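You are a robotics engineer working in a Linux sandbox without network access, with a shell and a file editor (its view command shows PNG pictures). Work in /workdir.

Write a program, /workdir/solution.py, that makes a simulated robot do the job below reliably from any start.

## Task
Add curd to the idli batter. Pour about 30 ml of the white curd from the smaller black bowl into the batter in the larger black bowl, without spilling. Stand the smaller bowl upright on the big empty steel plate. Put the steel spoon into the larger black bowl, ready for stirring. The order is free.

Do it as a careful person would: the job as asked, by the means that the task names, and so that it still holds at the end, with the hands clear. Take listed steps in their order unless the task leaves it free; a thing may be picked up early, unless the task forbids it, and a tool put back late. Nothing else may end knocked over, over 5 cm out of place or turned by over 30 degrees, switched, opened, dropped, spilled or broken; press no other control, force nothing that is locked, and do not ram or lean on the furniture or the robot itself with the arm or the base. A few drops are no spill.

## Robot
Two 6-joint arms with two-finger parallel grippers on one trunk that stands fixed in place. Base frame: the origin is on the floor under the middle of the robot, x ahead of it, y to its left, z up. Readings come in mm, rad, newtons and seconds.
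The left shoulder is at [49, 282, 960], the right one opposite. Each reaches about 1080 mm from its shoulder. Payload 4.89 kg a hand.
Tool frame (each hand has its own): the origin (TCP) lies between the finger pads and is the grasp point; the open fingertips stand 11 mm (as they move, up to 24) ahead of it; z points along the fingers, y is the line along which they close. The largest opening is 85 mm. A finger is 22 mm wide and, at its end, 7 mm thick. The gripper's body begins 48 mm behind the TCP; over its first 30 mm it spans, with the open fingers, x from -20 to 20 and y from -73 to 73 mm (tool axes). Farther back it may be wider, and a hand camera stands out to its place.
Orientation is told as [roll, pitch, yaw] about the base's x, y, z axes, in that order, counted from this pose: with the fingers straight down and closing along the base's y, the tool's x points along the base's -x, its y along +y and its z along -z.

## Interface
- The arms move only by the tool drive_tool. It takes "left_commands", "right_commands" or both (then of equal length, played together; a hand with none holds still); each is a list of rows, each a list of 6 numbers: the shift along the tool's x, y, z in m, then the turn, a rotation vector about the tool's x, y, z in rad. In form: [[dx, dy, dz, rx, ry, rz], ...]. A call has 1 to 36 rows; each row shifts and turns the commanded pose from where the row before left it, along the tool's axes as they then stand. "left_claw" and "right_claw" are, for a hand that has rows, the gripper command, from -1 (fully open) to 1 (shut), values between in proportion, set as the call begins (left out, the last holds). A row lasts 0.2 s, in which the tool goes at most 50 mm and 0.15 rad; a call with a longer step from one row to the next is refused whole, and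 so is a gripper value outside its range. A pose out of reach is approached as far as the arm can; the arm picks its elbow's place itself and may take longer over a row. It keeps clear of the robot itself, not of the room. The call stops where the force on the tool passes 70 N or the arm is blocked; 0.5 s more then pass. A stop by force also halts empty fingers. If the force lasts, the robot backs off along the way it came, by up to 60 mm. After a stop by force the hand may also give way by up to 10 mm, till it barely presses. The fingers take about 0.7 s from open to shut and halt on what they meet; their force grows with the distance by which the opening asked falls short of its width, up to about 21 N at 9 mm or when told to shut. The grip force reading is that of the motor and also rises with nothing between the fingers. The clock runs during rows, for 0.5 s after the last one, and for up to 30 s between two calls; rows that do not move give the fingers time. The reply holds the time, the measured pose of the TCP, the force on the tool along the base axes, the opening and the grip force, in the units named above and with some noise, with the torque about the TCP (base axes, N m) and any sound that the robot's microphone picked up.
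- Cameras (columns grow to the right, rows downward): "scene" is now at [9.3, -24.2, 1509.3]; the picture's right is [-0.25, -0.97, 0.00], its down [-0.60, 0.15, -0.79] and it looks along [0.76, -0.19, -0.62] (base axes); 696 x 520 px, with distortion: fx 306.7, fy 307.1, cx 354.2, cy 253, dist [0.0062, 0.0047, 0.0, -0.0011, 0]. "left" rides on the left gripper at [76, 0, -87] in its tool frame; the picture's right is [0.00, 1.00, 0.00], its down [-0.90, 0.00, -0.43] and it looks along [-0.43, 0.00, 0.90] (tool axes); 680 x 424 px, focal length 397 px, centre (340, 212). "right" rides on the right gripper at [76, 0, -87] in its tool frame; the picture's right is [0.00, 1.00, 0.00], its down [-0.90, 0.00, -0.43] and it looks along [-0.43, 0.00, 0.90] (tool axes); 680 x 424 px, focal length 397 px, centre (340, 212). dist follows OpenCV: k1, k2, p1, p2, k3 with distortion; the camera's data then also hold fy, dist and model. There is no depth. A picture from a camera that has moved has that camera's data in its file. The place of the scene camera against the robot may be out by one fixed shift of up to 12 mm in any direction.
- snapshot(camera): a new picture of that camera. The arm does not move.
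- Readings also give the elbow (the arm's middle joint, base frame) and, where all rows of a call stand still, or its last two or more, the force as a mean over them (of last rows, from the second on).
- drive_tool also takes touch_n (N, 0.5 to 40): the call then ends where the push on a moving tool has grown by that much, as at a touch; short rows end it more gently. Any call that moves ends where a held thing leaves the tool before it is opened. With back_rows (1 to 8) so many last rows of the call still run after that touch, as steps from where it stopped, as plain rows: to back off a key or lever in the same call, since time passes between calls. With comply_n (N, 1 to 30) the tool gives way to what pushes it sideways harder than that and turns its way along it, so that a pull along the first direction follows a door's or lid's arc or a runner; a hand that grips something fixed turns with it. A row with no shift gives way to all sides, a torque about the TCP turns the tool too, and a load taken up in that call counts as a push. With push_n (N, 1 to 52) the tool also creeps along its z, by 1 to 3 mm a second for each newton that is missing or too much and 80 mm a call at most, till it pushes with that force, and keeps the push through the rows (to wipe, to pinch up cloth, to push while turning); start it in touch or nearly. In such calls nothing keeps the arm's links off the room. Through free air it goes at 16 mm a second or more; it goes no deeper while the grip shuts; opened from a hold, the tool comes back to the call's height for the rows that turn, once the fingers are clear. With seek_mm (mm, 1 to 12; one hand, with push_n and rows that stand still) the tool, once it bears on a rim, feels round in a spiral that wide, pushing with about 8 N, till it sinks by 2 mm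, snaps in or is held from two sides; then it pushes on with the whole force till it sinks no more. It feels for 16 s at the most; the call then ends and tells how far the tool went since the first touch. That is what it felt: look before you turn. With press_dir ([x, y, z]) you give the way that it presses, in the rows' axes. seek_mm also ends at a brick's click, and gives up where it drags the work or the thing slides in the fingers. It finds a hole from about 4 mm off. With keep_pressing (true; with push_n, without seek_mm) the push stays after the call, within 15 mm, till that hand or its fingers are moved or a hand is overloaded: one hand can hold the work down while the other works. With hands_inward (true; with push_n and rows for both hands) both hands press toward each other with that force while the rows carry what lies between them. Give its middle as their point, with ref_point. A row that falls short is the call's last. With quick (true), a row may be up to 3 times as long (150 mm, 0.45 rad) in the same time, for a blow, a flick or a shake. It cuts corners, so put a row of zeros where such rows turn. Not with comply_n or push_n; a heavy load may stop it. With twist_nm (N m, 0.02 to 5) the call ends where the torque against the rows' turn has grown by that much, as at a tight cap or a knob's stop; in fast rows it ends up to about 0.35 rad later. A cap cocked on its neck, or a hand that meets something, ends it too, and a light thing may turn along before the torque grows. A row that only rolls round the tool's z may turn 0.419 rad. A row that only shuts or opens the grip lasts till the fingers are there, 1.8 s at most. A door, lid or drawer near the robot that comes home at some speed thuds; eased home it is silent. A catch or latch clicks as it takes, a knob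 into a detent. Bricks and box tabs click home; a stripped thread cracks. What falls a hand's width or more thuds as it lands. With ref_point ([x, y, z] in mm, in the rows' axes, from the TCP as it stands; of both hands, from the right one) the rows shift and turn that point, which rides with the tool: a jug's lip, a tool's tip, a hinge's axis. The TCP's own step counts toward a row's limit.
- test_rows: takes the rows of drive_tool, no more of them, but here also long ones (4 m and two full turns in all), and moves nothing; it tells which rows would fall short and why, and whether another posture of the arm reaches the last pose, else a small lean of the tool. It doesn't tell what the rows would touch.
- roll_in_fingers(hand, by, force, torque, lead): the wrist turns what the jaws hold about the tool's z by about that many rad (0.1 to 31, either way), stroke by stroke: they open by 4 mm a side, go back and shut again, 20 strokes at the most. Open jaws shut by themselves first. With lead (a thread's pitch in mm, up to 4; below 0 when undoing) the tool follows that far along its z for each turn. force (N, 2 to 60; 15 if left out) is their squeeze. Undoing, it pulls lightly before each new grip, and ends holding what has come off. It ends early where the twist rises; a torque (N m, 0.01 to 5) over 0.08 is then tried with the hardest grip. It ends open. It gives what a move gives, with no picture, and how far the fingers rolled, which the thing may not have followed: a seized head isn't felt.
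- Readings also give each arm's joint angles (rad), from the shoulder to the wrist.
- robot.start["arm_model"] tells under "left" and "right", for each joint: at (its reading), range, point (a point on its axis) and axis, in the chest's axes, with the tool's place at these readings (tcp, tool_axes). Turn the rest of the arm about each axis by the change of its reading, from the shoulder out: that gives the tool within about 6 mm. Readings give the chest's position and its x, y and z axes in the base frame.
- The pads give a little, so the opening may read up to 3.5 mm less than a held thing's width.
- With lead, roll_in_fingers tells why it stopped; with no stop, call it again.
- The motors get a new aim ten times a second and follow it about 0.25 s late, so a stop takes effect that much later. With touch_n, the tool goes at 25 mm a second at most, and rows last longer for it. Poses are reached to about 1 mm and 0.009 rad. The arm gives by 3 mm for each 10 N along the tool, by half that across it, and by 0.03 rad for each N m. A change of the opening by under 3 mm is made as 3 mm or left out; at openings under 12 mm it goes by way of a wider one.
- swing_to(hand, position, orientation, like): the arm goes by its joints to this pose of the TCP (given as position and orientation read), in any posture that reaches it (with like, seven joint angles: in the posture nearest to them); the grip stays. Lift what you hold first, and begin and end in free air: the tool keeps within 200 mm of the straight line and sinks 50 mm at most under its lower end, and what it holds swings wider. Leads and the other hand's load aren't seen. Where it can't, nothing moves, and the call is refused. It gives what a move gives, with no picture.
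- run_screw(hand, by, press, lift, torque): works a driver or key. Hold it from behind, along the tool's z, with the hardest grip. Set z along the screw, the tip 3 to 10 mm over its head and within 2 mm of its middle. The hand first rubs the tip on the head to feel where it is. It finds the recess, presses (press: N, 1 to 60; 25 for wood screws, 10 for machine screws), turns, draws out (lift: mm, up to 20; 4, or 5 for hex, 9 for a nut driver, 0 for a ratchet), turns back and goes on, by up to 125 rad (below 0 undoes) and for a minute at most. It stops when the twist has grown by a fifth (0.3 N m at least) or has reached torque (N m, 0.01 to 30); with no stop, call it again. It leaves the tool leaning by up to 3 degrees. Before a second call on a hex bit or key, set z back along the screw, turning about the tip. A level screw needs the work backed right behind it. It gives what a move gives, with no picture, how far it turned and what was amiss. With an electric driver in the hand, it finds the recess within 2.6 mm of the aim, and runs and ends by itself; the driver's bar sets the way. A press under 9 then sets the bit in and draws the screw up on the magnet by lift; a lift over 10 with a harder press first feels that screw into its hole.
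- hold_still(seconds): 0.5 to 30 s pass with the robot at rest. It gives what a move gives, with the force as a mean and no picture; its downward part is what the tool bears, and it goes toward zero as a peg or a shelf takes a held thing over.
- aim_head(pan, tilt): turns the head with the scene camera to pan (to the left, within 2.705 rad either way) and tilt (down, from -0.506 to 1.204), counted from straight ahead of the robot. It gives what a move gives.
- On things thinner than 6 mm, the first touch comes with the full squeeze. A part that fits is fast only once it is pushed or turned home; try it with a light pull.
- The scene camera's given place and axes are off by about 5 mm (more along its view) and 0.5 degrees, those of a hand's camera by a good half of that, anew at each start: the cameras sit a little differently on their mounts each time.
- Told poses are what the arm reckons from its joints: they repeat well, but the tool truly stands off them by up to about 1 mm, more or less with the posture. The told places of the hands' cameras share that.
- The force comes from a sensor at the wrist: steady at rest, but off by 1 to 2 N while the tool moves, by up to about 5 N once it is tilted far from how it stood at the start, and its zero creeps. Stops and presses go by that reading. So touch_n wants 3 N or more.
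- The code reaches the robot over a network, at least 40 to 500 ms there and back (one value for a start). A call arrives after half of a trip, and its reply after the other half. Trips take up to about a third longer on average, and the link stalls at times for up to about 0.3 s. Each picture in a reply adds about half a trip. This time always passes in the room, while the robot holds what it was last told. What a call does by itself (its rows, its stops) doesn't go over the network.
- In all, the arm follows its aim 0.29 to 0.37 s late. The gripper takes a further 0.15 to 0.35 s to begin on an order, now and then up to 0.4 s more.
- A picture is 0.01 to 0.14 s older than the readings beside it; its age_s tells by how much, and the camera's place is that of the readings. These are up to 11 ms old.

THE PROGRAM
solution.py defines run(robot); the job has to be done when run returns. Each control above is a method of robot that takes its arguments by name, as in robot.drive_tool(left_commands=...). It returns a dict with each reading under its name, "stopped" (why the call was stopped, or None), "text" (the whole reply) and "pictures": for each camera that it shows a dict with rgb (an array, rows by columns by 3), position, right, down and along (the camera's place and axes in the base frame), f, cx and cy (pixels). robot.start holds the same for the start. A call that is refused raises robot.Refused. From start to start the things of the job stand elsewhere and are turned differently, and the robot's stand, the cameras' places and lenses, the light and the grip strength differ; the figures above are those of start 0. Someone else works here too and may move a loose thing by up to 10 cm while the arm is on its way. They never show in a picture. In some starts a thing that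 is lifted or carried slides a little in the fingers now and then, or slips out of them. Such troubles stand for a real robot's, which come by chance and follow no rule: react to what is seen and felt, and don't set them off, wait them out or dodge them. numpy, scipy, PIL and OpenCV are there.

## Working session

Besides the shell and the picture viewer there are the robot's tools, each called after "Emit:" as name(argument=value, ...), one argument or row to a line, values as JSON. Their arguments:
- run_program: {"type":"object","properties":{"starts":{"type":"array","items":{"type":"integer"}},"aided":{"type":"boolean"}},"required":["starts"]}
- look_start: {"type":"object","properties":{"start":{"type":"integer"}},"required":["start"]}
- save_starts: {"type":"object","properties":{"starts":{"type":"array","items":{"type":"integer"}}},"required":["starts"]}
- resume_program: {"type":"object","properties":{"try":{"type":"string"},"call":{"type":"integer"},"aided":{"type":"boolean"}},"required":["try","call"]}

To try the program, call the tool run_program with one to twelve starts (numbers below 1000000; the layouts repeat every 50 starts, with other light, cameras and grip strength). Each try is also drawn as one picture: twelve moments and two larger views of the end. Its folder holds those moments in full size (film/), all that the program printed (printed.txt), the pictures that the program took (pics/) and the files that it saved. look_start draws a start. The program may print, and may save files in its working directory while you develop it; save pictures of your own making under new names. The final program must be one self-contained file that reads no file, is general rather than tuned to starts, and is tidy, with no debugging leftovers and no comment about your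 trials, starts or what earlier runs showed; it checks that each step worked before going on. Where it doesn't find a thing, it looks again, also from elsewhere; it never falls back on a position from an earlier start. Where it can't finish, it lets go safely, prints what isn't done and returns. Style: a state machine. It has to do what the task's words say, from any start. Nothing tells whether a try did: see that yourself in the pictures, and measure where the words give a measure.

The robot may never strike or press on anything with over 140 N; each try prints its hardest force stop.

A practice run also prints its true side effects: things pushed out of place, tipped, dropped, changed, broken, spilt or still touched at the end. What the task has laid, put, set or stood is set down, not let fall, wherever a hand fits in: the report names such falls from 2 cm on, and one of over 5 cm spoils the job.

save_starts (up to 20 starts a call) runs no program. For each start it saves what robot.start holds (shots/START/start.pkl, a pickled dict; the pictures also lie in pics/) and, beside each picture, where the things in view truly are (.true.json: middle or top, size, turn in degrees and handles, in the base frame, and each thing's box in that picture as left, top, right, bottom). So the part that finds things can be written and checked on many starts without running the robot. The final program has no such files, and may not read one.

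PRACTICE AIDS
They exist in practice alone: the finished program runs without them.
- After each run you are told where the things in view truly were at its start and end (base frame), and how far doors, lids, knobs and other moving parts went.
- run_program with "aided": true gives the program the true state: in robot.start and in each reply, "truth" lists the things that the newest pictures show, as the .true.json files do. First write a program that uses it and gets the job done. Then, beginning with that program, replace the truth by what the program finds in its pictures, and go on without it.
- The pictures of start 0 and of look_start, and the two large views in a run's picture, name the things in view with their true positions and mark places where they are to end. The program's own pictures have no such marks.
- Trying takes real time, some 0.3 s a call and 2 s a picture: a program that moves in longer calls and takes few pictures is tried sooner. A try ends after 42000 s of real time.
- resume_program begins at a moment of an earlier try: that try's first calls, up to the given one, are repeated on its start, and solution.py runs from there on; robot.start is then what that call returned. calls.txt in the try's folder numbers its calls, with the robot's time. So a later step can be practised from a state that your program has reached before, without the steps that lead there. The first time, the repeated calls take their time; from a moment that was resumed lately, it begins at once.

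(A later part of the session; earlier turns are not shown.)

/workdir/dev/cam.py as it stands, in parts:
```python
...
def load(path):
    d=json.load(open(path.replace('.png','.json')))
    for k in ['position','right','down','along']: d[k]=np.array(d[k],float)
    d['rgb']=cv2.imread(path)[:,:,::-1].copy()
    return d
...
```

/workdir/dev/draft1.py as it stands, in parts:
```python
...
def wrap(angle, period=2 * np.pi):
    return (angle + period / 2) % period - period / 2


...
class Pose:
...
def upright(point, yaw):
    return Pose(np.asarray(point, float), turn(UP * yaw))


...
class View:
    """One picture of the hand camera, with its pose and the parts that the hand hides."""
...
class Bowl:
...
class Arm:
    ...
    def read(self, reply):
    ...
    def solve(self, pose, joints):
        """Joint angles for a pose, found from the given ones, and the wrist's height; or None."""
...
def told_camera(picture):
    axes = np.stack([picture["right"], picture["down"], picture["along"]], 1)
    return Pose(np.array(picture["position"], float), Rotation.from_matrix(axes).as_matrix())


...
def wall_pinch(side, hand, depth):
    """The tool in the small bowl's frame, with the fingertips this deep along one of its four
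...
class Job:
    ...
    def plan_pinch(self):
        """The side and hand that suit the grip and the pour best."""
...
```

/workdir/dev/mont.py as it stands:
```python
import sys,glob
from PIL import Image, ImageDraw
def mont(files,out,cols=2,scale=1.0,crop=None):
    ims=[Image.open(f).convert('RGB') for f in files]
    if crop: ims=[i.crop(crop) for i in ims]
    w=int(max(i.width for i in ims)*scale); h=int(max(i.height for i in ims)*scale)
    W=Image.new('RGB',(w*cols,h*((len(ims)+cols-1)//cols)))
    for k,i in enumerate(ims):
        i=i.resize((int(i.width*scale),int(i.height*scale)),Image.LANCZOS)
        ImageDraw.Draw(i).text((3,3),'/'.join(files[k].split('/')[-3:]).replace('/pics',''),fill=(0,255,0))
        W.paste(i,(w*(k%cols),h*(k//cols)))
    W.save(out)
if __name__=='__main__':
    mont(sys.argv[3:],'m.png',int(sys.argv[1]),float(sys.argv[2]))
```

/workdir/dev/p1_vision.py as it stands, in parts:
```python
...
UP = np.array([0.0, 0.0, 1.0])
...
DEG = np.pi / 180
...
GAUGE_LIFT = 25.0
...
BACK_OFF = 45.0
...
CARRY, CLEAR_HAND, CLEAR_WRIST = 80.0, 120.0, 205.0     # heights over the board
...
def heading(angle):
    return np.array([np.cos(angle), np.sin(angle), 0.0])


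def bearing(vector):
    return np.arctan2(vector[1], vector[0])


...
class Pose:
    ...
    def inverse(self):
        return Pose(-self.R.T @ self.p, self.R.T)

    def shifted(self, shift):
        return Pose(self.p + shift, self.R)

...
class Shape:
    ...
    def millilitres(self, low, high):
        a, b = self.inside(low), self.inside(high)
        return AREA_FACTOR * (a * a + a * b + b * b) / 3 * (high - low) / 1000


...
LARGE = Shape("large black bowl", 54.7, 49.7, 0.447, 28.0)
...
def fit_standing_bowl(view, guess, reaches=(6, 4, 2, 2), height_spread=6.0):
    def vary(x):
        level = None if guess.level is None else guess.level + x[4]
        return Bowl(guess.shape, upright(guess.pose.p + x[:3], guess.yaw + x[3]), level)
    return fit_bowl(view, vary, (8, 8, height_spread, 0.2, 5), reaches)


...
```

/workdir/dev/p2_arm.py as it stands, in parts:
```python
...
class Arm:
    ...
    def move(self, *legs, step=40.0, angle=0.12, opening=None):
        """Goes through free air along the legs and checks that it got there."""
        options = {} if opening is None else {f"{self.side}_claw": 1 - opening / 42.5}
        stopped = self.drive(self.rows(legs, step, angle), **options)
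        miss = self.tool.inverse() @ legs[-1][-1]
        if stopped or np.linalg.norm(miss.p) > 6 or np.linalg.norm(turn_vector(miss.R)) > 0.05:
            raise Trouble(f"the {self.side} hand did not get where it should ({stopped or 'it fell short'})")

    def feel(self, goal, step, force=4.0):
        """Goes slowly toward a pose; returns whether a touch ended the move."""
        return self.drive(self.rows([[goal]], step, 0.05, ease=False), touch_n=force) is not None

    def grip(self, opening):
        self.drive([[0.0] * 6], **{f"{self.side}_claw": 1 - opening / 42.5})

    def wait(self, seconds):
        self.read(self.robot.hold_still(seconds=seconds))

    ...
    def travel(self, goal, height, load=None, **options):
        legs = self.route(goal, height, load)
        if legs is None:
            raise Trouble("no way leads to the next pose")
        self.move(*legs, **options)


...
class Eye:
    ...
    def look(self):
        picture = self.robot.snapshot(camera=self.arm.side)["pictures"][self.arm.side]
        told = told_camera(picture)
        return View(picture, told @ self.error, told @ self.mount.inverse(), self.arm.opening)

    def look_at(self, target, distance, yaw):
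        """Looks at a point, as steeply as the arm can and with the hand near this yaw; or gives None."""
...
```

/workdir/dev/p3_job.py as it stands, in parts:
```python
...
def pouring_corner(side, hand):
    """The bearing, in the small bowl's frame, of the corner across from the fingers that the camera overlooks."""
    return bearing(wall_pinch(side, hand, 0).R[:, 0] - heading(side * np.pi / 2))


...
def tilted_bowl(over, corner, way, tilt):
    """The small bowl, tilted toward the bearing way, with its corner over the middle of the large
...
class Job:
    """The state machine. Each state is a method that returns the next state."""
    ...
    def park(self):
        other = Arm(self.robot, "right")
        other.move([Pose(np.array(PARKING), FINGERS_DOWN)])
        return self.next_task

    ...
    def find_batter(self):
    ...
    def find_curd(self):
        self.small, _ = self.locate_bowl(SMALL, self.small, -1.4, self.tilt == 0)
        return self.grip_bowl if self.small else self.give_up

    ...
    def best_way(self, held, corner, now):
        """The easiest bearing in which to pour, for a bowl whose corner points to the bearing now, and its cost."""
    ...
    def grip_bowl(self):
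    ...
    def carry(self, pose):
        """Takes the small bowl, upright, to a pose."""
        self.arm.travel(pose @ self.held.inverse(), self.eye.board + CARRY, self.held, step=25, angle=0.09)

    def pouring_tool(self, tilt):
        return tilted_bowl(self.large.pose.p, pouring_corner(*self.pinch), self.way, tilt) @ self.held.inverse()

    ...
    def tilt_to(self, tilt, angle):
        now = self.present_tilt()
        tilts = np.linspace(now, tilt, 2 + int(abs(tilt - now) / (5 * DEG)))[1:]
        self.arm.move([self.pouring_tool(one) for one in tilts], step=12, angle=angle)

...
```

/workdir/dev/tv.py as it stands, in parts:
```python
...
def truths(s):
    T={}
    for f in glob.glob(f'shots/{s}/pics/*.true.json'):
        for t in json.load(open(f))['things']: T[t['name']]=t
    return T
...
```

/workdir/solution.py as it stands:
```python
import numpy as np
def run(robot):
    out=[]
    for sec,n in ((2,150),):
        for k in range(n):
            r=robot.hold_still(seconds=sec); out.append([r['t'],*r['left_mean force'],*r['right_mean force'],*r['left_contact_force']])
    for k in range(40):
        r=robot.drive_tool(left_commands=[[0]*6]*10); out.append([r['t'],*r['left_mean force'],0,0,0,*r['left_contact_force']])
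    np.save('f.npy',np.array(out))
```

Emit:
run_program(
  starts=[10],
  aided=true,
)

```text
start 10: the program ran to its end; ended at 538 s after 190 calls; force stops 0; side effects: none; picture: runs/012_start10/film.png
truly, at the start (base frame, mm): small black bowl middle [835.0, 233.0, 890.0], turned -86.0 degrees; large black bowl middle [696.0, 160.0, 894.0], turned 0.0 degrees; large steel plate middle [575.0, -190.0, 880.0], turned -90.0 degrees; steel spoon middle [565.0, 263.0, 872.0], turned 7.0 degrees; long spoon middle [593.0, 364.0, 880.0], turned -142.0 degrees; drink stirrer middle [598.0, 369.0, 884.0], turned 179.0 degrees; long spoon middle [593.0, 418.0, 880.0], turned 152.0 degrees; long spoon middle [598.0, 394.0, 870.0], turned -163.0 degrees; long spoon middle [592.0, 448.0, 880.0], turned 164.0 degrees; drink stirrer middle [652.0, 418.0, 898.0], turned 11.0 degrees; long spoon middle [641.0, 369.0, 875.0], turned -21.0 degrees; long spoon middle [642.0, 398.0, 874.0], turned -29.0 degrees; long spoon middle [602.0, 433.0, 861.0], turned -161.0 degrees; long spoon middle [647.0, 457.0, 880.0], turned 28.0 degrees; green chilli middle [705.0, -86.0, 891.0], turned 83.0 degrees; green chilli middle [712.0, -98.0, 884.0], turned 176.0 degrees
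truly, at the end (base frame, mm): small black bowl middle [835.0, 233.0, 890.0], turned -86.0 degrees; large black bowl middle [696.0, 160.0, 894.0], turned 0.0 degrees; large steel plate middle [575.0, -190.0, 880.0], turned -90.0 degrees; steel spoon middle [565.0, 263.0, 872.0], turned 7.0 degrees; long spoon middle [593.0, 364.0, 880.0], turned -142.0 degrees; drink stirrer middle [598.0, 369.0, 884.0], turned 179.0 degrees; long spoon middle [593.0, 418.0, 880.0], turned 152.0 degrees; long spoon middle [598.0, 394.0, 870.0], turned -163.0 degrees; long spoon middle [592.0, 448.0, 880.0], turned 164.0 degrees; drink stirrer middle [652.0, 418.0, 898.0], turned 11.0 degrees; long spoon middle [641.0, 369.0, 875.0], turned -21.0 degrees; long spoon middle [642.0, 398.0, 874.0], turned -29.0 degrees; long spoon middle [602.0, 433.0, 861.0], turned -161.0 degrees; long spoon middle [647.0, 457.0, 880.0], turned 28.0 degrees; green chilli middle [705.0, -86.0, 891.0], turned 83.0 degrees; green chilli middle [712.0, -98.0, 884.0], turned 176.0 degrees
```

```bash
cd /workdir; python - <<'E'
import numpy as np,glob
f=np.load(sorted(glob.glob('runs/*/f.npy'))[-1]); a=f[:150]; b=f[150:]
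print('dt',np.diff(a[:,0]).mean(),np.diff(b[:,0]).mean())
for lag in (1,2,4,8,16,32,64):
    print(lag,np.round((a[lag:,1:7]-a[:-lag,1:7]).std(0),3))
print('rows',[np.round((b[lag:,1:4]-b[:-lag,1:4]).std(0),3) for lag in (1,2,4)])
print(a[::4,3])
E
```

```text
dt 2.8100671140939597 2.899999999999999
1 [0.031 0.026 0.03  0.028 0.031 0.032]
2 [0.05  0.036 0.047 0.04  0.046 0.048]
4 [0.074 0.048 0.071 0.057 0.065 0.067]
8 [0.089 0.063 0.108 0.091 0.087 0.095]
16 [0.106 0.072 0.162 0.147 0.118 0.123]
32 [0.123 0.067 0.228 0.217 0.162 0.148]
64 [0.143 0.069 0.243 0.224 0.152 0.183]
rows [array([0.029, 0.03 , 0.029]), array([0.041, 0.048, 0.043]), array([0.049, 0.06 , 0.066])]
[ 0.16  0.11  0.19  0.11  0.09  0.05 -0.04  0.06  0.05  0.02  0.01 -0.09
 -0.13 -0.27 -0.36 -0.47 -0.38 -0.23 -0.26 -0.24 -0.25 -0.2  -0.23 -0.14
 -0.1   0.01 -0.01 -0.03 -0.1  -0.05  0.   -0.05 -0.13 -0.25 -0.25 -0.18
 -0.15 -0.06]
```

```bash
cd /workdir && python - <<'E'
import numpy as np,glob,cv2,json,os
for f in sorted(glob.glob('runs/*_start10/pics/000_left.png'))+['shots/10/pics/000_left.png']:
    im=cv2.imread(f); d=json.load(open(f.replace('.png','.json')))
    print(f,im.reshape(-1,3).mean(0).round(1),round(cv2.Laplacian(im,cv2.CV_32F).std(),2),d['position'],d['f'],os.popen(f'date -r {f} +%H:%M').read().strip())
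E
grep -c . runs/010_start10/calls.txt; ls -la --time-style=full-iso runs/010_start10/ runs/008_start10 | cut -c30-
```

```text
runs/004_start10/pics/000_left.png [ 94.4 105.1 127.5] 13.69 [400.5, 295.0, 1321.2] 397.1 00:00
runs/005_start10/pics/000_left.png [ 94.4 105.1 127.5] 13.69 [400.5, 295.0, 1321.2] 397.1 00:00
runs/006_start10/pics/000_left.png [ 94.4 105.1 127.5] 13.69 [400.5, 295.0, 1321.2] 397.1 00:00
runs/007_start10/pics/000_left.png [ 94.4 105.1 127.5] 13.69 [400.5, 295.0, 1321.2] 397.1 00:00
runs/008_start10/pics/000_left.png [ 94.4 105.1 127.5] 13.69 [400.5, 295.0, 1321.2] 397.1 00:00
runs/010_start10/pics/000_left.png [ 94.4 105.1 127.5] 13.69 [400.5, 295.0, 1321.2] 397.1 00:00
runs/011_start10/pics/000_left.png [ 94.4 105.1 127.5] 13.69 [400.5, 295.0, 1321.2] 397.1 00:00
runs/012_start10/pics/000_left.png [ 94.4 105.1 127.5] 13.69 [400.5, 295.0, 1321.2] 397.1 00:00
shots/10/pics/000_left.png [ 94.4 105.1 127.5] 13.69 [400.5, 295.0, 1321.2] 397.1 00:00
308


4096 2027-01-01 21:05:34.330001880 +0000 .
4096 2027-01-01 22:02:49.462146768 +0000 ..
1202 1970-01-01 00:00:00.000000000 +0000 calls.txt
4096 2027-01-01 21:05:34.322001880 +0000 film
6022 1970-01-01 00:00:00.000000000 +0000 film.png
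4096 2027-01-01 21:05:13.916645303 +0000 pics
1635 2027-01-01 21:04:36.953999460 +0000 printed.txt
5206 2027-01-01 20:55:53.515268443 +0000 solution.py



4096 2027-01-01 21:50:05.426114542 +0000 .
4096 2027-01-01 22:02:49.462146768 +0000 ..
6727 1970-01-01 00:00:00.000000000 +0000 calls.txt
4096 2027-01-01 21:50:05.402114541 +0000 film
0335 1970-01-01 00:00:00.000000000 +0000 film.png
2288 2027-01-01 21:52:15.817508862 +0000 pics
5339 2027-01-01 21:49:33.672655727 +0000 printed.txt
5896 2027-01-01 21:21:34.026925652 +0000 solution.py
```

```bash
cd /workdir && cat > dev/x_weigh.py <<'E'


import json
def run(robot):
    J=Job(robot); A=J.arm; E=J.eye
    def truth(name='small black bowl'):
        r=robot.snapshot(camera='left')
        t=next((t for t in r['truth'] if t['name']==name),None)
        return t and (t['centre'],t['yaw'],t['tilt'])
    def force(sec=1.0):
        r=robot.hold_still(seconds=sec); A.read(r); return r['left_mean force'][2]
    def weigh(G,n=5):
        # starts and ends open at G
        f=[force()]
        for k in range(n):
            A.grip(0); A.move([G.shifted(UP*5)]); f.append(force()); A.move([G]); A.grip(12); f.append(force())
        f=np.array(f); d=(f[:-2:2]+f[2::2])/2-f[1::2]
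        print(f'[{A.time:.0f}] WEIGHT {d.mean()/9.81*1000:.1f} g', np.round(d/9.81*1000).tolist(), flush=True)
    global log
    quiet=lambda *a: None
    loud=log; log=quiet
    J.park(); J.find_batter(); J.find_curd()
    print('curd level',round(J.small.level,2),'batter',round(J.first_level,2))
    J.watch_bowl=lambda: E.look()
    J.grip_bowl()
    G=J.small.pose@J.held.inverse(); held=J.held
    A.move([G]); A.grip(12); weigh(G)
    seq={0:(46,52,58),1:(50,56,62),2:(54,60,66)}[int(round(J.small.pose.p[0]))%3]
    for tilt in seq:
        A.grip(0); A.move([G.shifted(UP*10)],step=5)
        corner = pouring_corner(*J.pinch)
        cost, J.way = J.best_way(J.held, corner, bearing((A.tool @ J.held).R @ heading(corner)))
        J.carry(tilted_bowl(J.large.pose.p, corner, J.way, 0.0).shifted(UP * GAUGE_LIFT))
        print('over',truth(),np.round((A.tool@held)(UP*22)))
        A.move([J.pouring_tool(0.0)], step=15)
        J.tilt_to(30*DEG,0.06); J.tilt_to(tilt*DEG,0.015)
        A.wait(3)
        print(f'[{A.time:.0f}] tilt',tilt,truth(),np.round((A.tool@held)(UP*22)))
        J.tilt_to(0.0,0.08); A.wait(2)
        J.carry(J.small.pose.shifted(UP*15)); A.feel(G.shifted(-UP*1),1.5,3.5)
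        A.grip(12); A.move([G]); weigh(G)
        A.grip(26); back=G.shifted(-G.R[:,2]*BACK_OFF); A.move([back],step=12)
        view=E.look_at(J.small.pose.p+UP*30,215,-1.4)
        view=E.look_at(J.large.pose.p+UP*30,215,1.2); b=fit_standing_bowl(view,J.large)
        print('batter',round(b.level,2),round(LARGE.millilitres(J.first_level,b.level),1),'ml',b.level_found)
        if tilt!=seq[-1]:
            A.travel(back,E.board+CLEAR_HAND,opening=26); A.move([G],step=10)
E
cat dev/p1_vision.py dev/p2_arm.py dev/p3_job.py dev/x_weigh.py > solution.py
```

```text
(no output)
```

Emit:
run_program(
  starts=[1,2,3,4,5,6],
  aided=true,
)

```text
start 1: the program crashed; ended at 21 s after 9 calls; force stops 0; side effects: none; picture: runs/013_start1/film.png
truly, at the start (base frame, mm): small black bowl middle [885.0, 233.0, 890.0], turned -86.0 degrees; large black bowl middle [768.0, 157.0, 894.0], turned 1.0 degrees; large steel plate middle [625.0, -190.0, 880.0], turned -90.0 degrees; steel spoon middle [609.0, 135.0, 872.0], turned 79.0 degrees; green chilli middle [755.0, -86.0, 891.0], turned 83.0 degrees; green chilli middle [762.0, -98.0, 884.0], turned 176.0 degrees; green chilli middle [752.0, -88.0, 876.0], turned 93.0 degrees; green chilli middle [763.0, -76.0, 882.0], turned -5.0 degrees; yellow dish middle [762.0, -89.0, 881.0], turned -90.0 degrees; green chilli middle [761.0, -88.0, 876.0], turned 90.0 degrees; green chilli middle [776.0, -85.0, 890.0], turned -85.0 degrees; green chilli middle [772.0, -89.0, 876.0], turned 90.0 degrees; red bowl middle [725.0, 17.0, 888.0], turned -90.0 degrees; dal pouch middle [626.0, -435.0, 860.0], turned -94.0 degrees; long spoon middle [643.0, 364.0, 880.0], turned -142.0 degrees; drink stirrer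 middle [648.0, 369.0, 884.0], turned 179.0 degrees
truly, at the end (base frame, mm): small black bowl middle [885.0, 233.0, 890.0], turned -86.0 degrees; large black bowl middle [768.0, 157.0, 894.0], turned 1.0 degrees; large steel plate middle [625.0, -190.0, 880.0], turned -90.0 degrees; steel spoon middle [609.0, 135.0, 872.0], turned 79.0 degrees; clay bowl middle [912.0, 29.0, 897.0], turned -90.0 degrees; pink tumbler middle [935.0, 352.0, 819.0], turned -90.0 degrees; long spoon middle [691.0, 369.0, 875.0], turned -21.0 degrees; long spoon middle [692.0, 398.0, 874.0], turned -29.0 degrees; red bowl middle [725.0, 17.0, 888.0], turned -90.0 degrees; drink stirrer middle [702.0, 418.0, 898.0], turned 11.0 degrees; beetroot idli middle [1076.0, 18.0, 910.0]; long spoon middle [643.0, 364.0, 880.0], turned -142.0 degrees; ladle middle [850.0, 464.0, 802.0], turned -90.0 degrees; white plate middle [1165.0, 147.0, 944.0], turned -90.0 degrees; drink stirrer middle [648.0, 369.0, 884.0], turned 179.0 degrees; beetroot idli middle [1034.0, -42.0, 910.0]
curd level 25.78 batter 33.17
Traceback (most recent call last):
  File "solution.py", line 1193, in run
    J.grip_bowl()
    ~~~~~~~~~~~^^
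  File "solution.py", line 879, in grip_bowl
    self.arm.travel(tool.shifted(-tool.R[:, 2] * BACK_OFF), self.eye.board + CLEAR_HAND, opening=WALL_GAP)
    ~~~~~~~~~~~~~~~^^^^^^^^^^^^^^^^^^^^^^^^^^^^^^^^^^^^^^^^^^^^^^^^^^^^^^^^^^^^^^^^^^^^^^^^^^^^^^^^^^^^^^^
  File "solution.py", line 578, in travel
    raise Trouble("no way leads to the next pose")
<run_path>.Trouble: no way leads to the next pose

start 2: the program crashed; ended at 91 s after 52 calls; force stops 0; side effects: curd bowl was dropped, not set down; picture: runs/013_start2/film.png
truly, at the start (base frame, mm): small black bowl middle [858.0, 278.0, 890.0], turned 54.0 degrees; large black bowl middle [704.0, 252.0, 894.0], turned -98.0 degrees; large steel plate middle [575.0, -140.0, 880.0], turned -90.0 degrees; steel spoon middle [520.0, 165.0, 871.0], turned 14.0 degrees; long spoon middle [593.0, 468.0, 880.0], turned 152.0 degrees; long spoon middle [592.0, 498.0, 880.0], turned 164.0 degrees; long spoon middle [593.0, 414.0, 880.0], turned -142.0 degrees; drink stirrer middle [652.0, 468.0, 898.0], turned 11.0 degrees; drink stirrer middle [598.0, 419.0, 884.0], turned 179.0 degrees; long spoon middle [598.0, 444.0, 870.0], turned -163.0 degrees; long spoon middle [647.0, 507.0, 880.0], turned 28.0 degrees; long spoon middle [602.0, 483.0, 861.0], turned -161.0 degrees; long spoon middle [642.0, 448.0, 874.0], turned -29.0 degrees; long spoon middle [641.0, 419.0, 875.0], turned -21.0 degrees; green chilli middle [705.0, -36.0, 891.0], turned 83.0 degrees; green chilli middle [702.0, -38.0, 876.0], turned 93.0 degrees
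truly, at the end (base frame, mm): small black bowl middle [824.0, 287.0, 890.0], turned 52.0 degrees; large black bowl middle [704.0, 252.0, 894.0], turned -98.0 degrees; large steel plate middle [575.0, -140.0, 880.0], turned -90.0 degrees; steel spoon middle [520.0, 165.0, 871.0], turned 14.0 degrees; long spoon middle [641.0, 419.0, 875.0], turned -21.0 degrees; long spoon middle [642.0, 448.0, 874.0], turned -29.0 degrees; drink stirrer middle [652.0, 468.0, 898.0], turned 11.0 degrees; pink tumbler middle [885.0, 402.0, 819.0], turned -90.0 degrees; long spoon middle [593.0, 414.0, 880.0], turned -142.0 degrees; drink stirrer middle [598.0, 419.0, 884.0], turned 179.0 degrees; long spoon middle [598.0, 444.0, 870.0], turned -163.0 degrees; clay bowl middle [862.0, 79.0, 897.0], turned -90.0 degrees; long spoon middle [647.0, 507.0, 880.0], turned 28.0 degrees; ladle middle [800.0, 514.0, 802.0], turned -90.0 degrees; long spoon middle [593.0, 468.0, 880.0], turned 152.0 degrees; long spoon middle [602.0, 483.0, 861.0], turned -161.0 degrees
curd level 25.54 batter 33.15
[85] WEIGHT 201.6 g [217.0, 213.0, 172.0, 190.0, 217.0]
Traceback (most recent call last):
  File "solution.py", line 1201, in run
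    J.carry(tilted_bowl(J.large.pose.p, corner, J.way, 0.0).shifted(UP * GAUGE_LIFT))
    ~~~~~~~^^^^^^^^^^^^^^^^^^^^^^^^^^^^^^^^^^^^^^^^^^^^^^^^^^^^^^^^^^^^^^^^^^^^^^^^^^
  File "solution.py", line 932, in carry
    self.arm.travel(pose @ self.held.inverse(), self.eye.board + CARRY, self.held, step=25, angle=0.09)
    ~~~~~~~~~~~~~~~^^^^^^^^^^^^^^^^^^^^^^^^^^^^^^^^^^^^^^^^^^^^^^^^^^^^^^^^^^^^^^^^^^^^^^^^^^^^^^^^^^^^
  File "solution.py", line 579, in travel
    self.move(*legs, **options)
    ~~~~~~~~~^^^^^^^^^^^^^^^^^^
  File "solution.py", line 545, in move
    raise Trouble(f"the {self.side} hand did not get where it should ({stopped or 'it fell short'})")
<run_path>.Trouble: the left hand did not get where it should (stopped in row 8 (left hand): the held thing left the tool; the commanded pose is now the measured one)

start 3: the program ran to its end; ended at 443 s after 210 calls; force stops 0; side effects: none; picture: runs/013_start3/film.png
truly, at the start (base frame, mm): small black bowl middle [835.0, 233.0, 890.0], turned -86.0 degrees; large black bowl middle [688.0, 183.0, 894.0], turned -119.0 degrees; large steel plate middle [575.0, -190.0, 880.0], turned -90.0 degrees; steel spoon middle [559.0, 23.0, 872.0], turned -88.0 degrees; long spoon middle [593.0, 364.0, 880.0], turned -142.0 degrees; drink stirrer middle [598.0, 369.0, 884.0], turned 179.0 degrees; green chilli middle [705.0, -86.0, 891.0], turned 83.0 degrees; long spoon middle [598.0, 394.0, 870.0], turned -163.0 degrees; long spoon middle [593.0, 418.0, 880.0], turned 152.0 degrees; green chilli middle [712.0, -98.0, 884.0], turned 176.0 degrees; green chilli middle [702.0, -88.0, 876.0], turned 93.0 degrees; long spoon middle [641.0, 369.0, 875.0], turned -21.0 degrees; green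 chilli middle [713.0, -76.0, 882.0], turned -5.0 degrees; green chilli middle [726.0, -85.0, 890.0], turned -85.0 degrees; yellow dish middle [712.0, -89.0, 881.0], turned -90.0 degrees; green chilli middle [711.0, -88.0, 876.0], turned 90.0 degrees
truly, at the end (base frame, mm): small black bowl middle [835.0, 234.0, 890.0], turned -86.0 degrees; large black bowl middle [688.0, 183.0, 894.0], turned -119.0 degrees; large steel plate middle [575.0, -190.0, 880.0], turned -90.0 degrees; steel spoon middle [559.0, 23.0, 872.0], turned -88.0 degrees; long spoon middle [641.0, 369.0, 875.0], turned -21.0 degrees; long spoon middle [593.0, 364.0, 880.0], turned -142.0 degrees; long spoon middle [642.0, 398.0, 874.0], turned -29.0 degrees; drink stirrer middle [598.0, 369.0, 884.0], turned 179.0 degrees; red bowl middle [675.0, 17.0, 888.0], turned -90.0 degrees; drink stirrer middle [652.0, 418.0, 898.0], turned 11.0 degrees; long spoon middle [598.0, 394.0, 870.0], turned -163.0 degrees; long spoon middle [593.0, 418.0, 880.0], turned 152.0 degrees; clay bowl middle [862.0, 29.0, 897.0], turned -90.0 degrees; long spoon middle [602.0, 433.0, 861.0], turned -161.0 degrees; long spoon middle [647.0, 456.0, 880.0], turned 28.0 degrees; long spoon middle [592.0, 448.0, 880.0], turned 164.0 degrees
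curd level 27.84 batter 33.2
[92] WEIGHT 191.4 g [227.0, 188.0, 168.0, 191.0, 183.0]
over ([672.0, 229.0, 976.0], -116.0, 2) [672. 229. 976.]
[115] tilt 50 ([672.0, 227.0, 963.0], -128.0, 49) [672. 228. 963.]
[183] WEIGHT 186.4 g [171.0, 190.0, 212.0, 167.0, 193.0]
batter 32.77 -3.1 ml 118
over ([671.0, 229.0, 977.0], -116.0, 2) [672. 230. 976.]
[234] tilt 56 ([674.0, 223.0, 965.0], -131.0, 54) [674. 225. 965.]
[303] WEIGHT 131.8 g [96.0, 126.0, 181.0, 144.0, 111.0]
batter 33.94 5.4 ml 120
over ([672.0, 229.0, 976.0], -116.0, 2) [672. 230. 975.]
[356] tilt 62 ([674.0, 222.0, 964.0], -136.0, 61) [674. 223. 965.]
[424] WEIGHT 155.4 g [161.0, 146.0, 170.0, 163.0, 137.0]
batter 34.67 10.9 ml 116

start 4: the program ran to its end; ended at 418 s after 214 calls; force stops 0; side effects: none; picture: runs/013_start4/film.png
truly, at the start (base frame, mm): small black bowl middle [885.0, 283.0, 890.0], turned -86.0 degrees; large black bowl middle [738.0, 247.0, 894.0], turned 53.0 degrees; large steel plate middle [625.0, -140.0, 880.0], turned -90.0 degrees; steel spoon middle [608.0, 240.0, 872.0], turned -73.0 degrees; long spoon middle [643.0, 414.0, 880.0], turned -142.0 degrees; drink stirrer middle [648.0, 419.0, 884.0], turned 179.0 degrees; long spoon middle [643.0, 468.0, 880.0], turned 152.0 degrees; long spoon middle [648.0, 444.0, 870.0], turned -163.0 degrees; long spoon middle [642.0, 498.0, 880.0], turned 164.0 degrees; drink stirrer middle [702.0, 468.0, 898.0], turned 11.0 degrees; long spoon middle [652.0, 483.0, 861.0], turned -161.0 degrees; long spoon middle [691.0, 419.0, 875.0], turned -21.0 degrees; long spoon middle [692.0, 448.0, 874.0], turned -29.0 degrees; long spoon middle [697.0, 506.0, 880.0], turned 28.0 degrees; green chilli middle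 [755.0, -36.0, 891.0], turned 83.0 degrees; small spoon middle [647.0, 530.0, 823.0], turned -179.0 degrees
truly, at the end (base frame, mm): small black bowl middle [885.0, 284.0, 890.0], turned -86.0 degrees; large black bowl middle [738.0, 247.0, 894.0], turned 53.0 degrees; large steel plate middle [625.0, -140.0, 880.0], turned -90.0 degrees; steel spoon middle [608.0, 240.0, 872.0], turned -73.0 degrees; long spoon middle [691.0, 419.0, 875.0], turned -21.0 degrees; long spoon middle [643.0, 414.0, 880.0], turned -142.0 degrees; long spoon middle [692.0, 448.0, 874.0], turned -29.0 degrees; drink stirrer middle [648.0, 419.0, 884.0], turned 179.0 degrees; drink stirrer middle [702.0, 468.0, 898.0], turned 11.0 degrees; long spoon middle [648.0, 444.0, 870.0], turned -163.0 degrees; red bowl middle [725.0, 67.0, 888.0], turned -90.0 degrees; long spoon middle [643.0, 468.0, 880.0], turned 152.0 degrees; long spoon middle [652.0, 483.0, 861.0], turned -161.0 degrees; long spoon middle [697.0, 506.0, 880.0], turned 28.0 degrees; clay bowl middle [912.0, 79.0, 897.0], turned -90.0 degrees; long spoon middle [642.0, 498.0, 880.0], turned 164.0 degrees
curd level 29.94 batter 33.26
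[86] WEIGHT 193.2 g [179.0, 198.0, 192.0, 198.0, 199.0]
over ([722.0, 292.0, 976.0], -116.0, 1) [723. 292. 977.]
[108] tilt 50 ([723.0, 291.0, 964.0], -128.0, 49) [724. 291. 964.]
[171] WEIGHT 181.2 g [187.0, 164.0, 191.0, 189.0, 176.0]
batter 35.86 19.5 ml 120
over ([722.0, 293.0, 978.0], -115.0, 1) [724. 293. 977.]
[221] tilt 56 ([725.0, 288.0, 967.0], -131.0, 55) [726. 289. 966.]
[283] WEIGHT 157.4 g [159.0, 154.0, 160.0, 151.0, 164.0]
batter 37.5 32.4 ml 119
over ([723.0, 293.0, 978.0], -115.0, 1) [724. 293. 978.]
[336] tilt 62 ([726.0, 286.0, 968.0], -137.0, 62) [726. 286. 967.]
[398] WEIGHT 152.3 g [164.0, 150.0, 172.0, 134.0, 142.0]
batter 33.26 0.0 ml 0

start 5: the program crashed; ended at 20 s after 9 calls; force stops 0; side effects: none; picture: runs/013_start5/film.png
truly, at the start (base frame, mm): small black bowl middle [896.0, 209.0, 890.0], turned -100.0 degrees; large black bowl middle [733.0, 165.0, 894.0], turned 178.0 degrees; large steel plate middle [625.0, -190.0, 880.0], turned -90.0 degrees; steel spoon middle [597.0, 236.0, 872.0], turned -144.0 degrees; long spoon middle [643.0, 364.0, 880.0], turned -142.0 degrees; drink stirrer middle [648.0, 369.0, 884.0], turned 179.0 degrees; long spoon middle [643.0, 418.0, 880.0], turned 152.0 degrees; long spoon middle [648.0, 394.0, 870.0], turned -163.0 degrees; long spoon middle [642.0, 448.0, 880.0], turned 164.0 degrees; long spoon middle [691.0, 369.0, 875.0], turned -21.0 degrees; drink stirrer middle [702.0, 418.0, 898.0], turned 11.0 degrees; long spoon middle [652.0, 433.0, 861.0], turned -161.0 degrees; long spoon middle [692.0, 398.0, 874.0], turned -29.0 degrees; long spoon middle [697.0, 456.0, 880.0], turned 28.0 degrees; green chilli middle [755.0, -86.0, 891.0], turned 83.0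 degrees; green chilli middle [752.0, -88.0, 876.0], turned 93.0 degrees
truly, at the end (base frame, mm): small black bowl middle [896.0, 209.0, 890.0], turned -100.0 degrees; large black bowl middle [733.0, 165.0, 894.0], turned 178.0 degrees; large steel plate middle [625.0, -190.0, 880.0], turned -90.0 degrees; steel spoon middle [597.0, 236.0, 872.0], turned -144.0 degrees; clay bowl middle [912.0, 29.0, 897.0], turned -90.0 degrees; pink tumbler middle [935.0, 352.0, 819.0], turned -90.0 degrees; red bowl middle [725.0, 17.0, 888.0], turned -90.0 degrees; beetroot idli middle [1076.0, 18.0, 910.0]; white plate middle [1165.0, 147.0, 944.0], turned -90.0 degrees; beetroot idli middle [1034.0, -42.0, 910.0]; drink stirrer middle [702.0, 418.0, 898.0], turned 11.0 degrees; banana leaf middle [1191.0, 147.0, 950.0], its own corners [[1129.0, 249.0, 954.0], [1148.0, 36.0, 955.0], [1252.0, 45.0, 959.0], [1234.0, 258.0, 958.0]], 100% lying open; ladle middle [850.0, 464.0, 802.0], turned -90.0 degrees; idli stand middle [1085.0, -33.0, 926.0], turned -90.0 degrees; long spoon middle [643.0, 364.0, 880.0], turned -142.0 degrees; green chilli middle [776.0, -85.0, 890.0], turned -85.0 degrees
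curd level 29.78 batter 33.26
Traceback (most recent call last):
  File "solution.py", line 1193, in run
    J.grip_bowl()
    ~~~~~~~~~~~^^
  File "solution.py", line 879, in grip_bowl
    self.arm.travel(tool.shifted(-tool.R[:, 2] * BACK_OFF), self.eye.board + CLEAR_HAND, opening=WALL_GAP)
    ~~~~~~~~~~~~~~~^^^^^^^^^^^^^^^^^^^^^^^^^^^^^^^^^^^^^^^^^^^^^^^^^^^^^^^^^^^^^^^^^^^^^^^^^^^^^^^^^^^^^^^
  File "solution.py", line 578, in travel
    raise Trouble("no way leads to the next pose")
<run_path>.Trouble: no way leads to the next pose

start 6: the program crashed; ended at 22 s after 9 calls; force stops 0; side effects: none; picture: runs/013_start6/film.png
truly, at the start (base frame, mm): small black bowl middle [935.0, 233.0, 890.0], turned -86.0 degrees; large black bowl middle [762.0, 147.0, 894.0], turned -177.0 degrees; large steel plate middle [675.0, -190.0, 880.0], turned -90.0 degrees; steel spoon middle [613.0, 21.0, 872.0], turned 87.0 degrees; long spoon middle [693.0, 364.0, 880.0], turned -142.0 degrees; drink stirrer middle [698.0, 369.0, 884.0], turned 179.0 degrees; long spoon middle [693.0, 418.0, 880.0], turned 152.0 degrees; long spoon middle [698.0, 394.0, 870.0], turned -163.0 degrees; long spoon middle [692.0, 448.0, 880.0], turned 164.0 degrees; long spoon middle [702.0, 433.0, 861.0], turned -161.0 degrees; drink stirrer middle [752.0, 418.0, 898.0], turned 11.0 degrees; long spoon middle [741.0, 369.0, 875.0], turned -21.0 degrees; long spoon middle [742.0, 398.0, 874.0], turned -29.0 degrees
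truly, at the end (base frame, mm): small black bowl middle [935.0, 233.0, 890.0], turned -86.0 degrees; large black bowl middle [762.0, 147.0, 894.0], turned -177.0 degrees; large steel plate middle [675.0, -190.0, 880.0], turned -90.0 degrees; steel spoon middle [613.0, 21.0, 872.0], turned 87.0 degrees; clay bowl middle [962.0, 29.0, 897.0], turned -90.0 degrees; long spoon middle [741.0, 369.0, 875.0], turned -21.0 degrees; pink tumbler middle [985.0, 352.0, 819.0], turned -90.0 degrees; long spoon middle [742.0, 398.0, 874.0], turned -29.0 degrees; drink stirrer middle [752.0, 418.0, 898.0], turned 11.0 degrees; red bowl middle [775.0, 17.0, 888.0], turned -90.0 degrees; long spoon middle [693.0, 364.0, 880.0], turned -142.0 degrees; ladle middle [900.0, 464.0, 802.0], turned -90.0 degrees; drink stirrer middle [698.0, 369.0, 884.0], turned 179.0 degrees; beetroot idli middle [1126.0, 18.0, 910.0]; long spoon middle [698.0, 394.0, 870.0], turned -163.0 degrees; white plate middle [1215.0, 147.0, 944.0], turned -90.0 degrees
curd level 25.5 batter 33.09
Traceback (most recent call last):
  File "solution.py", line 1193, in run
    J.grip_bowl()
    ~~~~~~~~~~~^^
  File "solution.py", line 879, in grip_bowl
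    self.arm.travel(tool.shifted(-tool.R[:, 2] * BACK_OFF), self.eye.board + CLEAR_HAND, opening=WALL_GAP)
    ~~~~~~~~~~~~~~~^^^^^^^^^^^^^^^^^^^^^^^^^^^^^^^^^^^^^^^^^^^^^^^^^^^^^^^^^^^^^^^^^^^^^^^^^^^^^^^^^^^^^^^
  File "solution.py", line 578, in travel
    raise Trouble("no way leads to the next pose")
<run_path>.Trouble: no way leads to the next pose
```

```bash
cd /workdir; for s in 2 3 4; do ls runs/013_start$s/pics/*left.png | xargs -n1 basename | cut -c1-3 | tr '\n' ' '; echo; done; python - <<'E'
import sys,glob; sys.path.insert(0,'dev')
from mont import mont
a=sorted(glob.glob('runs/013_start3/pics/*left.png'))[7:]; b=sorted(glob.glob('runs/013_start4/pics/*left.png'))[7:]
print(len(a),len(b))
fs=[f for k,f in enumerate(a) if k%4]+[f for k,f in enumerate(b) if k%4]
mont(fs,'m.png',3,0.85,(20,0,520,340))
E
```

```text
000 004 006 009 011 014 020 
000 004 006 009 012 015 021 068 075 125 127 134 141 187 189 196 203 248 250 
000 004 006 009 012 016 022 068 075 126 128 135 142 189 191 198 205 250 253 
12 12
```

View /workdir/m.png

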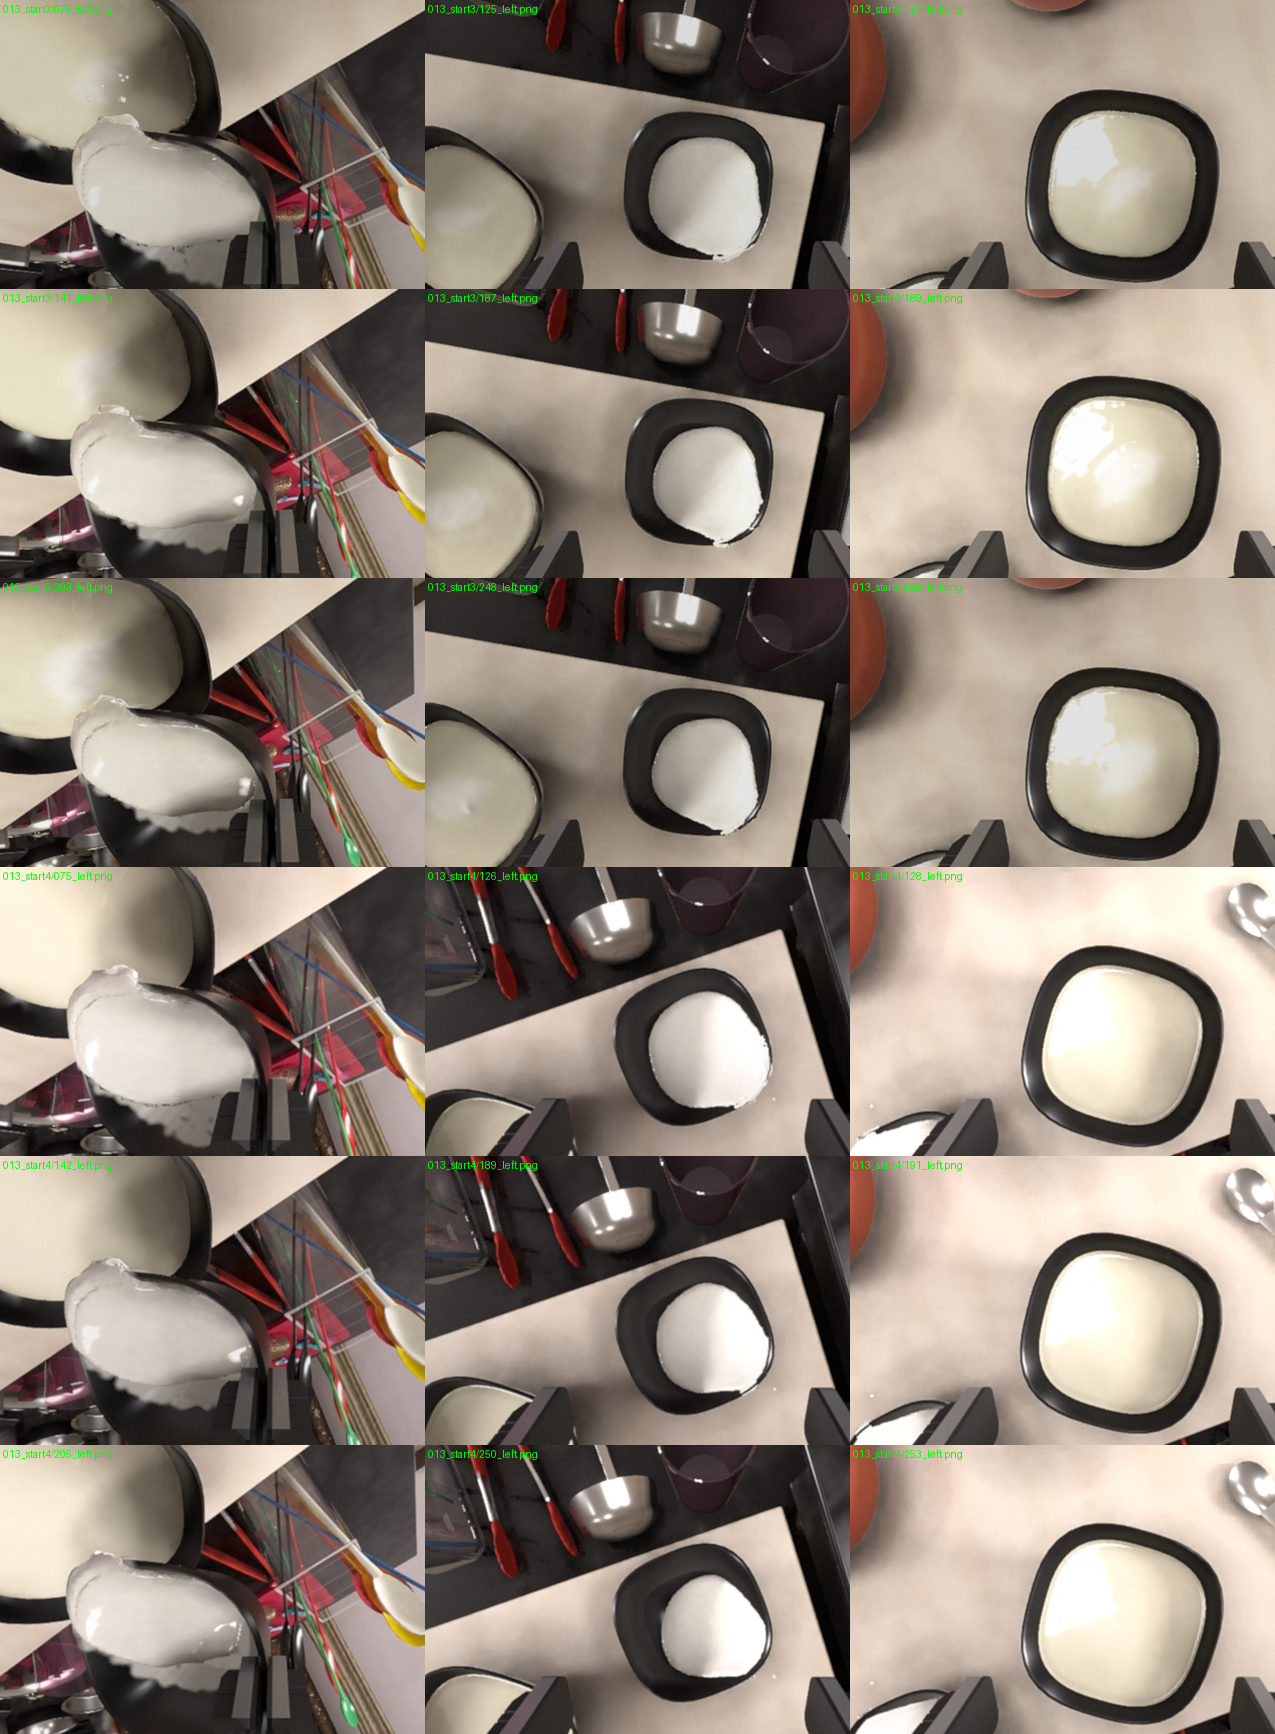

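```bash
cd /workdir && ls runs/013_start2/film; tail -5 runs/013_start2/calls.txt; python dev/mont.py 2 0.9 runs/013_start2/pics/020_left.png $(ls runs/013_start2/film/* | tail -3)
cat > dev/off.py <<'E'
import sys,pickle,glob,json,time
src=''.join(open(f'dev/{p}.py').read() for p in ('p1_vision','p2_arm','p3_job'))
exec(compile(src,'sol','exec'))
np.set_printoptions(precision=2,suppress=True,linewidth=200)
class Fake:
    class Refused(Exception): pass
    def __init__(s,n): s.start=pickle.load(open(f'shots/{n}/start.pkl','rb'))
def truths(s):
    T={}
    for f in glob.glob(f'shots/{s}/pics/*.true.json'):
        for t in json.load(open(f))['things']: T[t['name']]=t
    return T
def load_view(path,opening=85,error=None):
    d=json.load(open(path.replace('.png','.json'))); d['rgb']=cv2.imread(path)[:,:,::-1].copy()
    MOUNT=Pose(np.array([76.3,0,-86.5]),Rotation.from_matrix(np.array([[0,1,0],[-0.903,0,-0.4295],[-0.4295,0,0.903]]).T).as_matrix())
    c=told_camera(d)
    return View(d,c if error is None else c@error,c@MOUNT.inverse(),opening)
E
cat > dev/t_route.py <<'E'
exec(open('dev/off.py').read())
for s in (1,5,6):
    J=Job(Fake(s)); A=J.arm; T=truths(s); J.eye.board=868
    mk=lambda sh: Bowl(sh,upright([*T[sh.name]['centre'][:2],868],wrap(T[sh.name]['yaw']*DEG,np.pi/2)),28.)
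    J.small,J.large=mk(SMALL),mk(LARGE)
    side,hand=J.plan_pinch(); tool=J.small.pose@wall_pinch(side,hand,14); back=tool.shifted(-tool.R[:,2]*45)
    v=load_view(f'runs/013_start{s}/pics/'+sorted(glob.glob(f'runs/013_start{s}/pics/*left.png'))[-1][-12:])
    print(s,'from',v.tool.p,Rotation.from_matrix(v.tool.R@FINGERS_DOWN).as_euler('xyz'),'to',back.p,Rotation.from_matrix(back.R@FINGERS_DOWN).as_euler('xyz'))
    print(A.solve(v.tool,A.rest),A.solve(back,A.rest)); print(A.limits.T)
E
python dev/t_route.py
```

```text
00_0s.png
01_7s.png
02_29s.png
03_34s.png
04_41s.png
05_47s.png
06_59s.png
07_64s.png
08_70s.png
09_77s.png
10_89s.png
11_91s.png
48 83.6 s drive_tool
49 85.3 s hold_still
50 86.9 s drive_tool
51 88.6 s drive_tool
52 90.9 s drive_tool
pinches [(np.float64(3.01), 1, 1), (np.float64(1.01), 2, 1), (np.float64(2.15), 2, -1)]
1 from [ 877.67  210.66 1004.86] [-0.    0.35 -1.9 ] to [820.1  228.46 962.84] [-0.39  0.    1.64]
(array([ 0.19,  0.93,  0.61,  1.58,  1.92, -1.71]), np.float64(1227.670795023182)) (array([0.09, 0.59, 1.42, 2.39, 1.63, 1.72]), np.float64(1149.361114913093))
[[-2.97 -1.66  0.03 -1.15 -2.97 -3.05]
 [ 2.97  1.95  2.86  4.76  2.97  3.05]]
pinches [(np.float64(4.61), 1, 1), (np.float64(4.99), 1, -1), (np.float64(1.85), 2, 1), (np.float64(3.36), 2, -1)]
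5 from [ 887.88  189.28 1004.11] [-0.    0.35 -1.9 ] to [831.93 220.3  962.84] [-0.39  0.    1.4 ]
(array([ 0.21,  1.  ,  0.47,  1.51,  1.92, -1.69]), np.float64(1226.9514750951657)) (array([0.07, 0.61, 1.38, 2.38, 1.53, 1.48]), np.float64(1149.018832774334))
[[-2.97 -1.66  0.03 -1.15 -2.97 -3.05]
 [ 2.97  1.95  2.86  4.76  2.97  3.05]]
pinches [(np.float64(3.76), 1, 1), (np.float64(1.11), 2, 1), (np.float64(1.92), 2, -1)]
6 from [ 919.    218.17 1006.53] [ 0.    0.35 -2.4 ] to [870.1  228.46 962.84] [-0.39  0.    1.64]
(array([ 0.15,  0.92,  0.67,  1.82,  1.84, -2.28]), np.float64(1210.8114880829512)) (array([0.09, 0.7 , 1.23, 2.31, 1.63, 1.72]), np.float64(1149.1844121693468))
[[-2.97 -1.66  0.03 -1.15 -2.97 -3.05]
 [ 2.97  1.95  2.86  4.76  2.97  3.05]]
```

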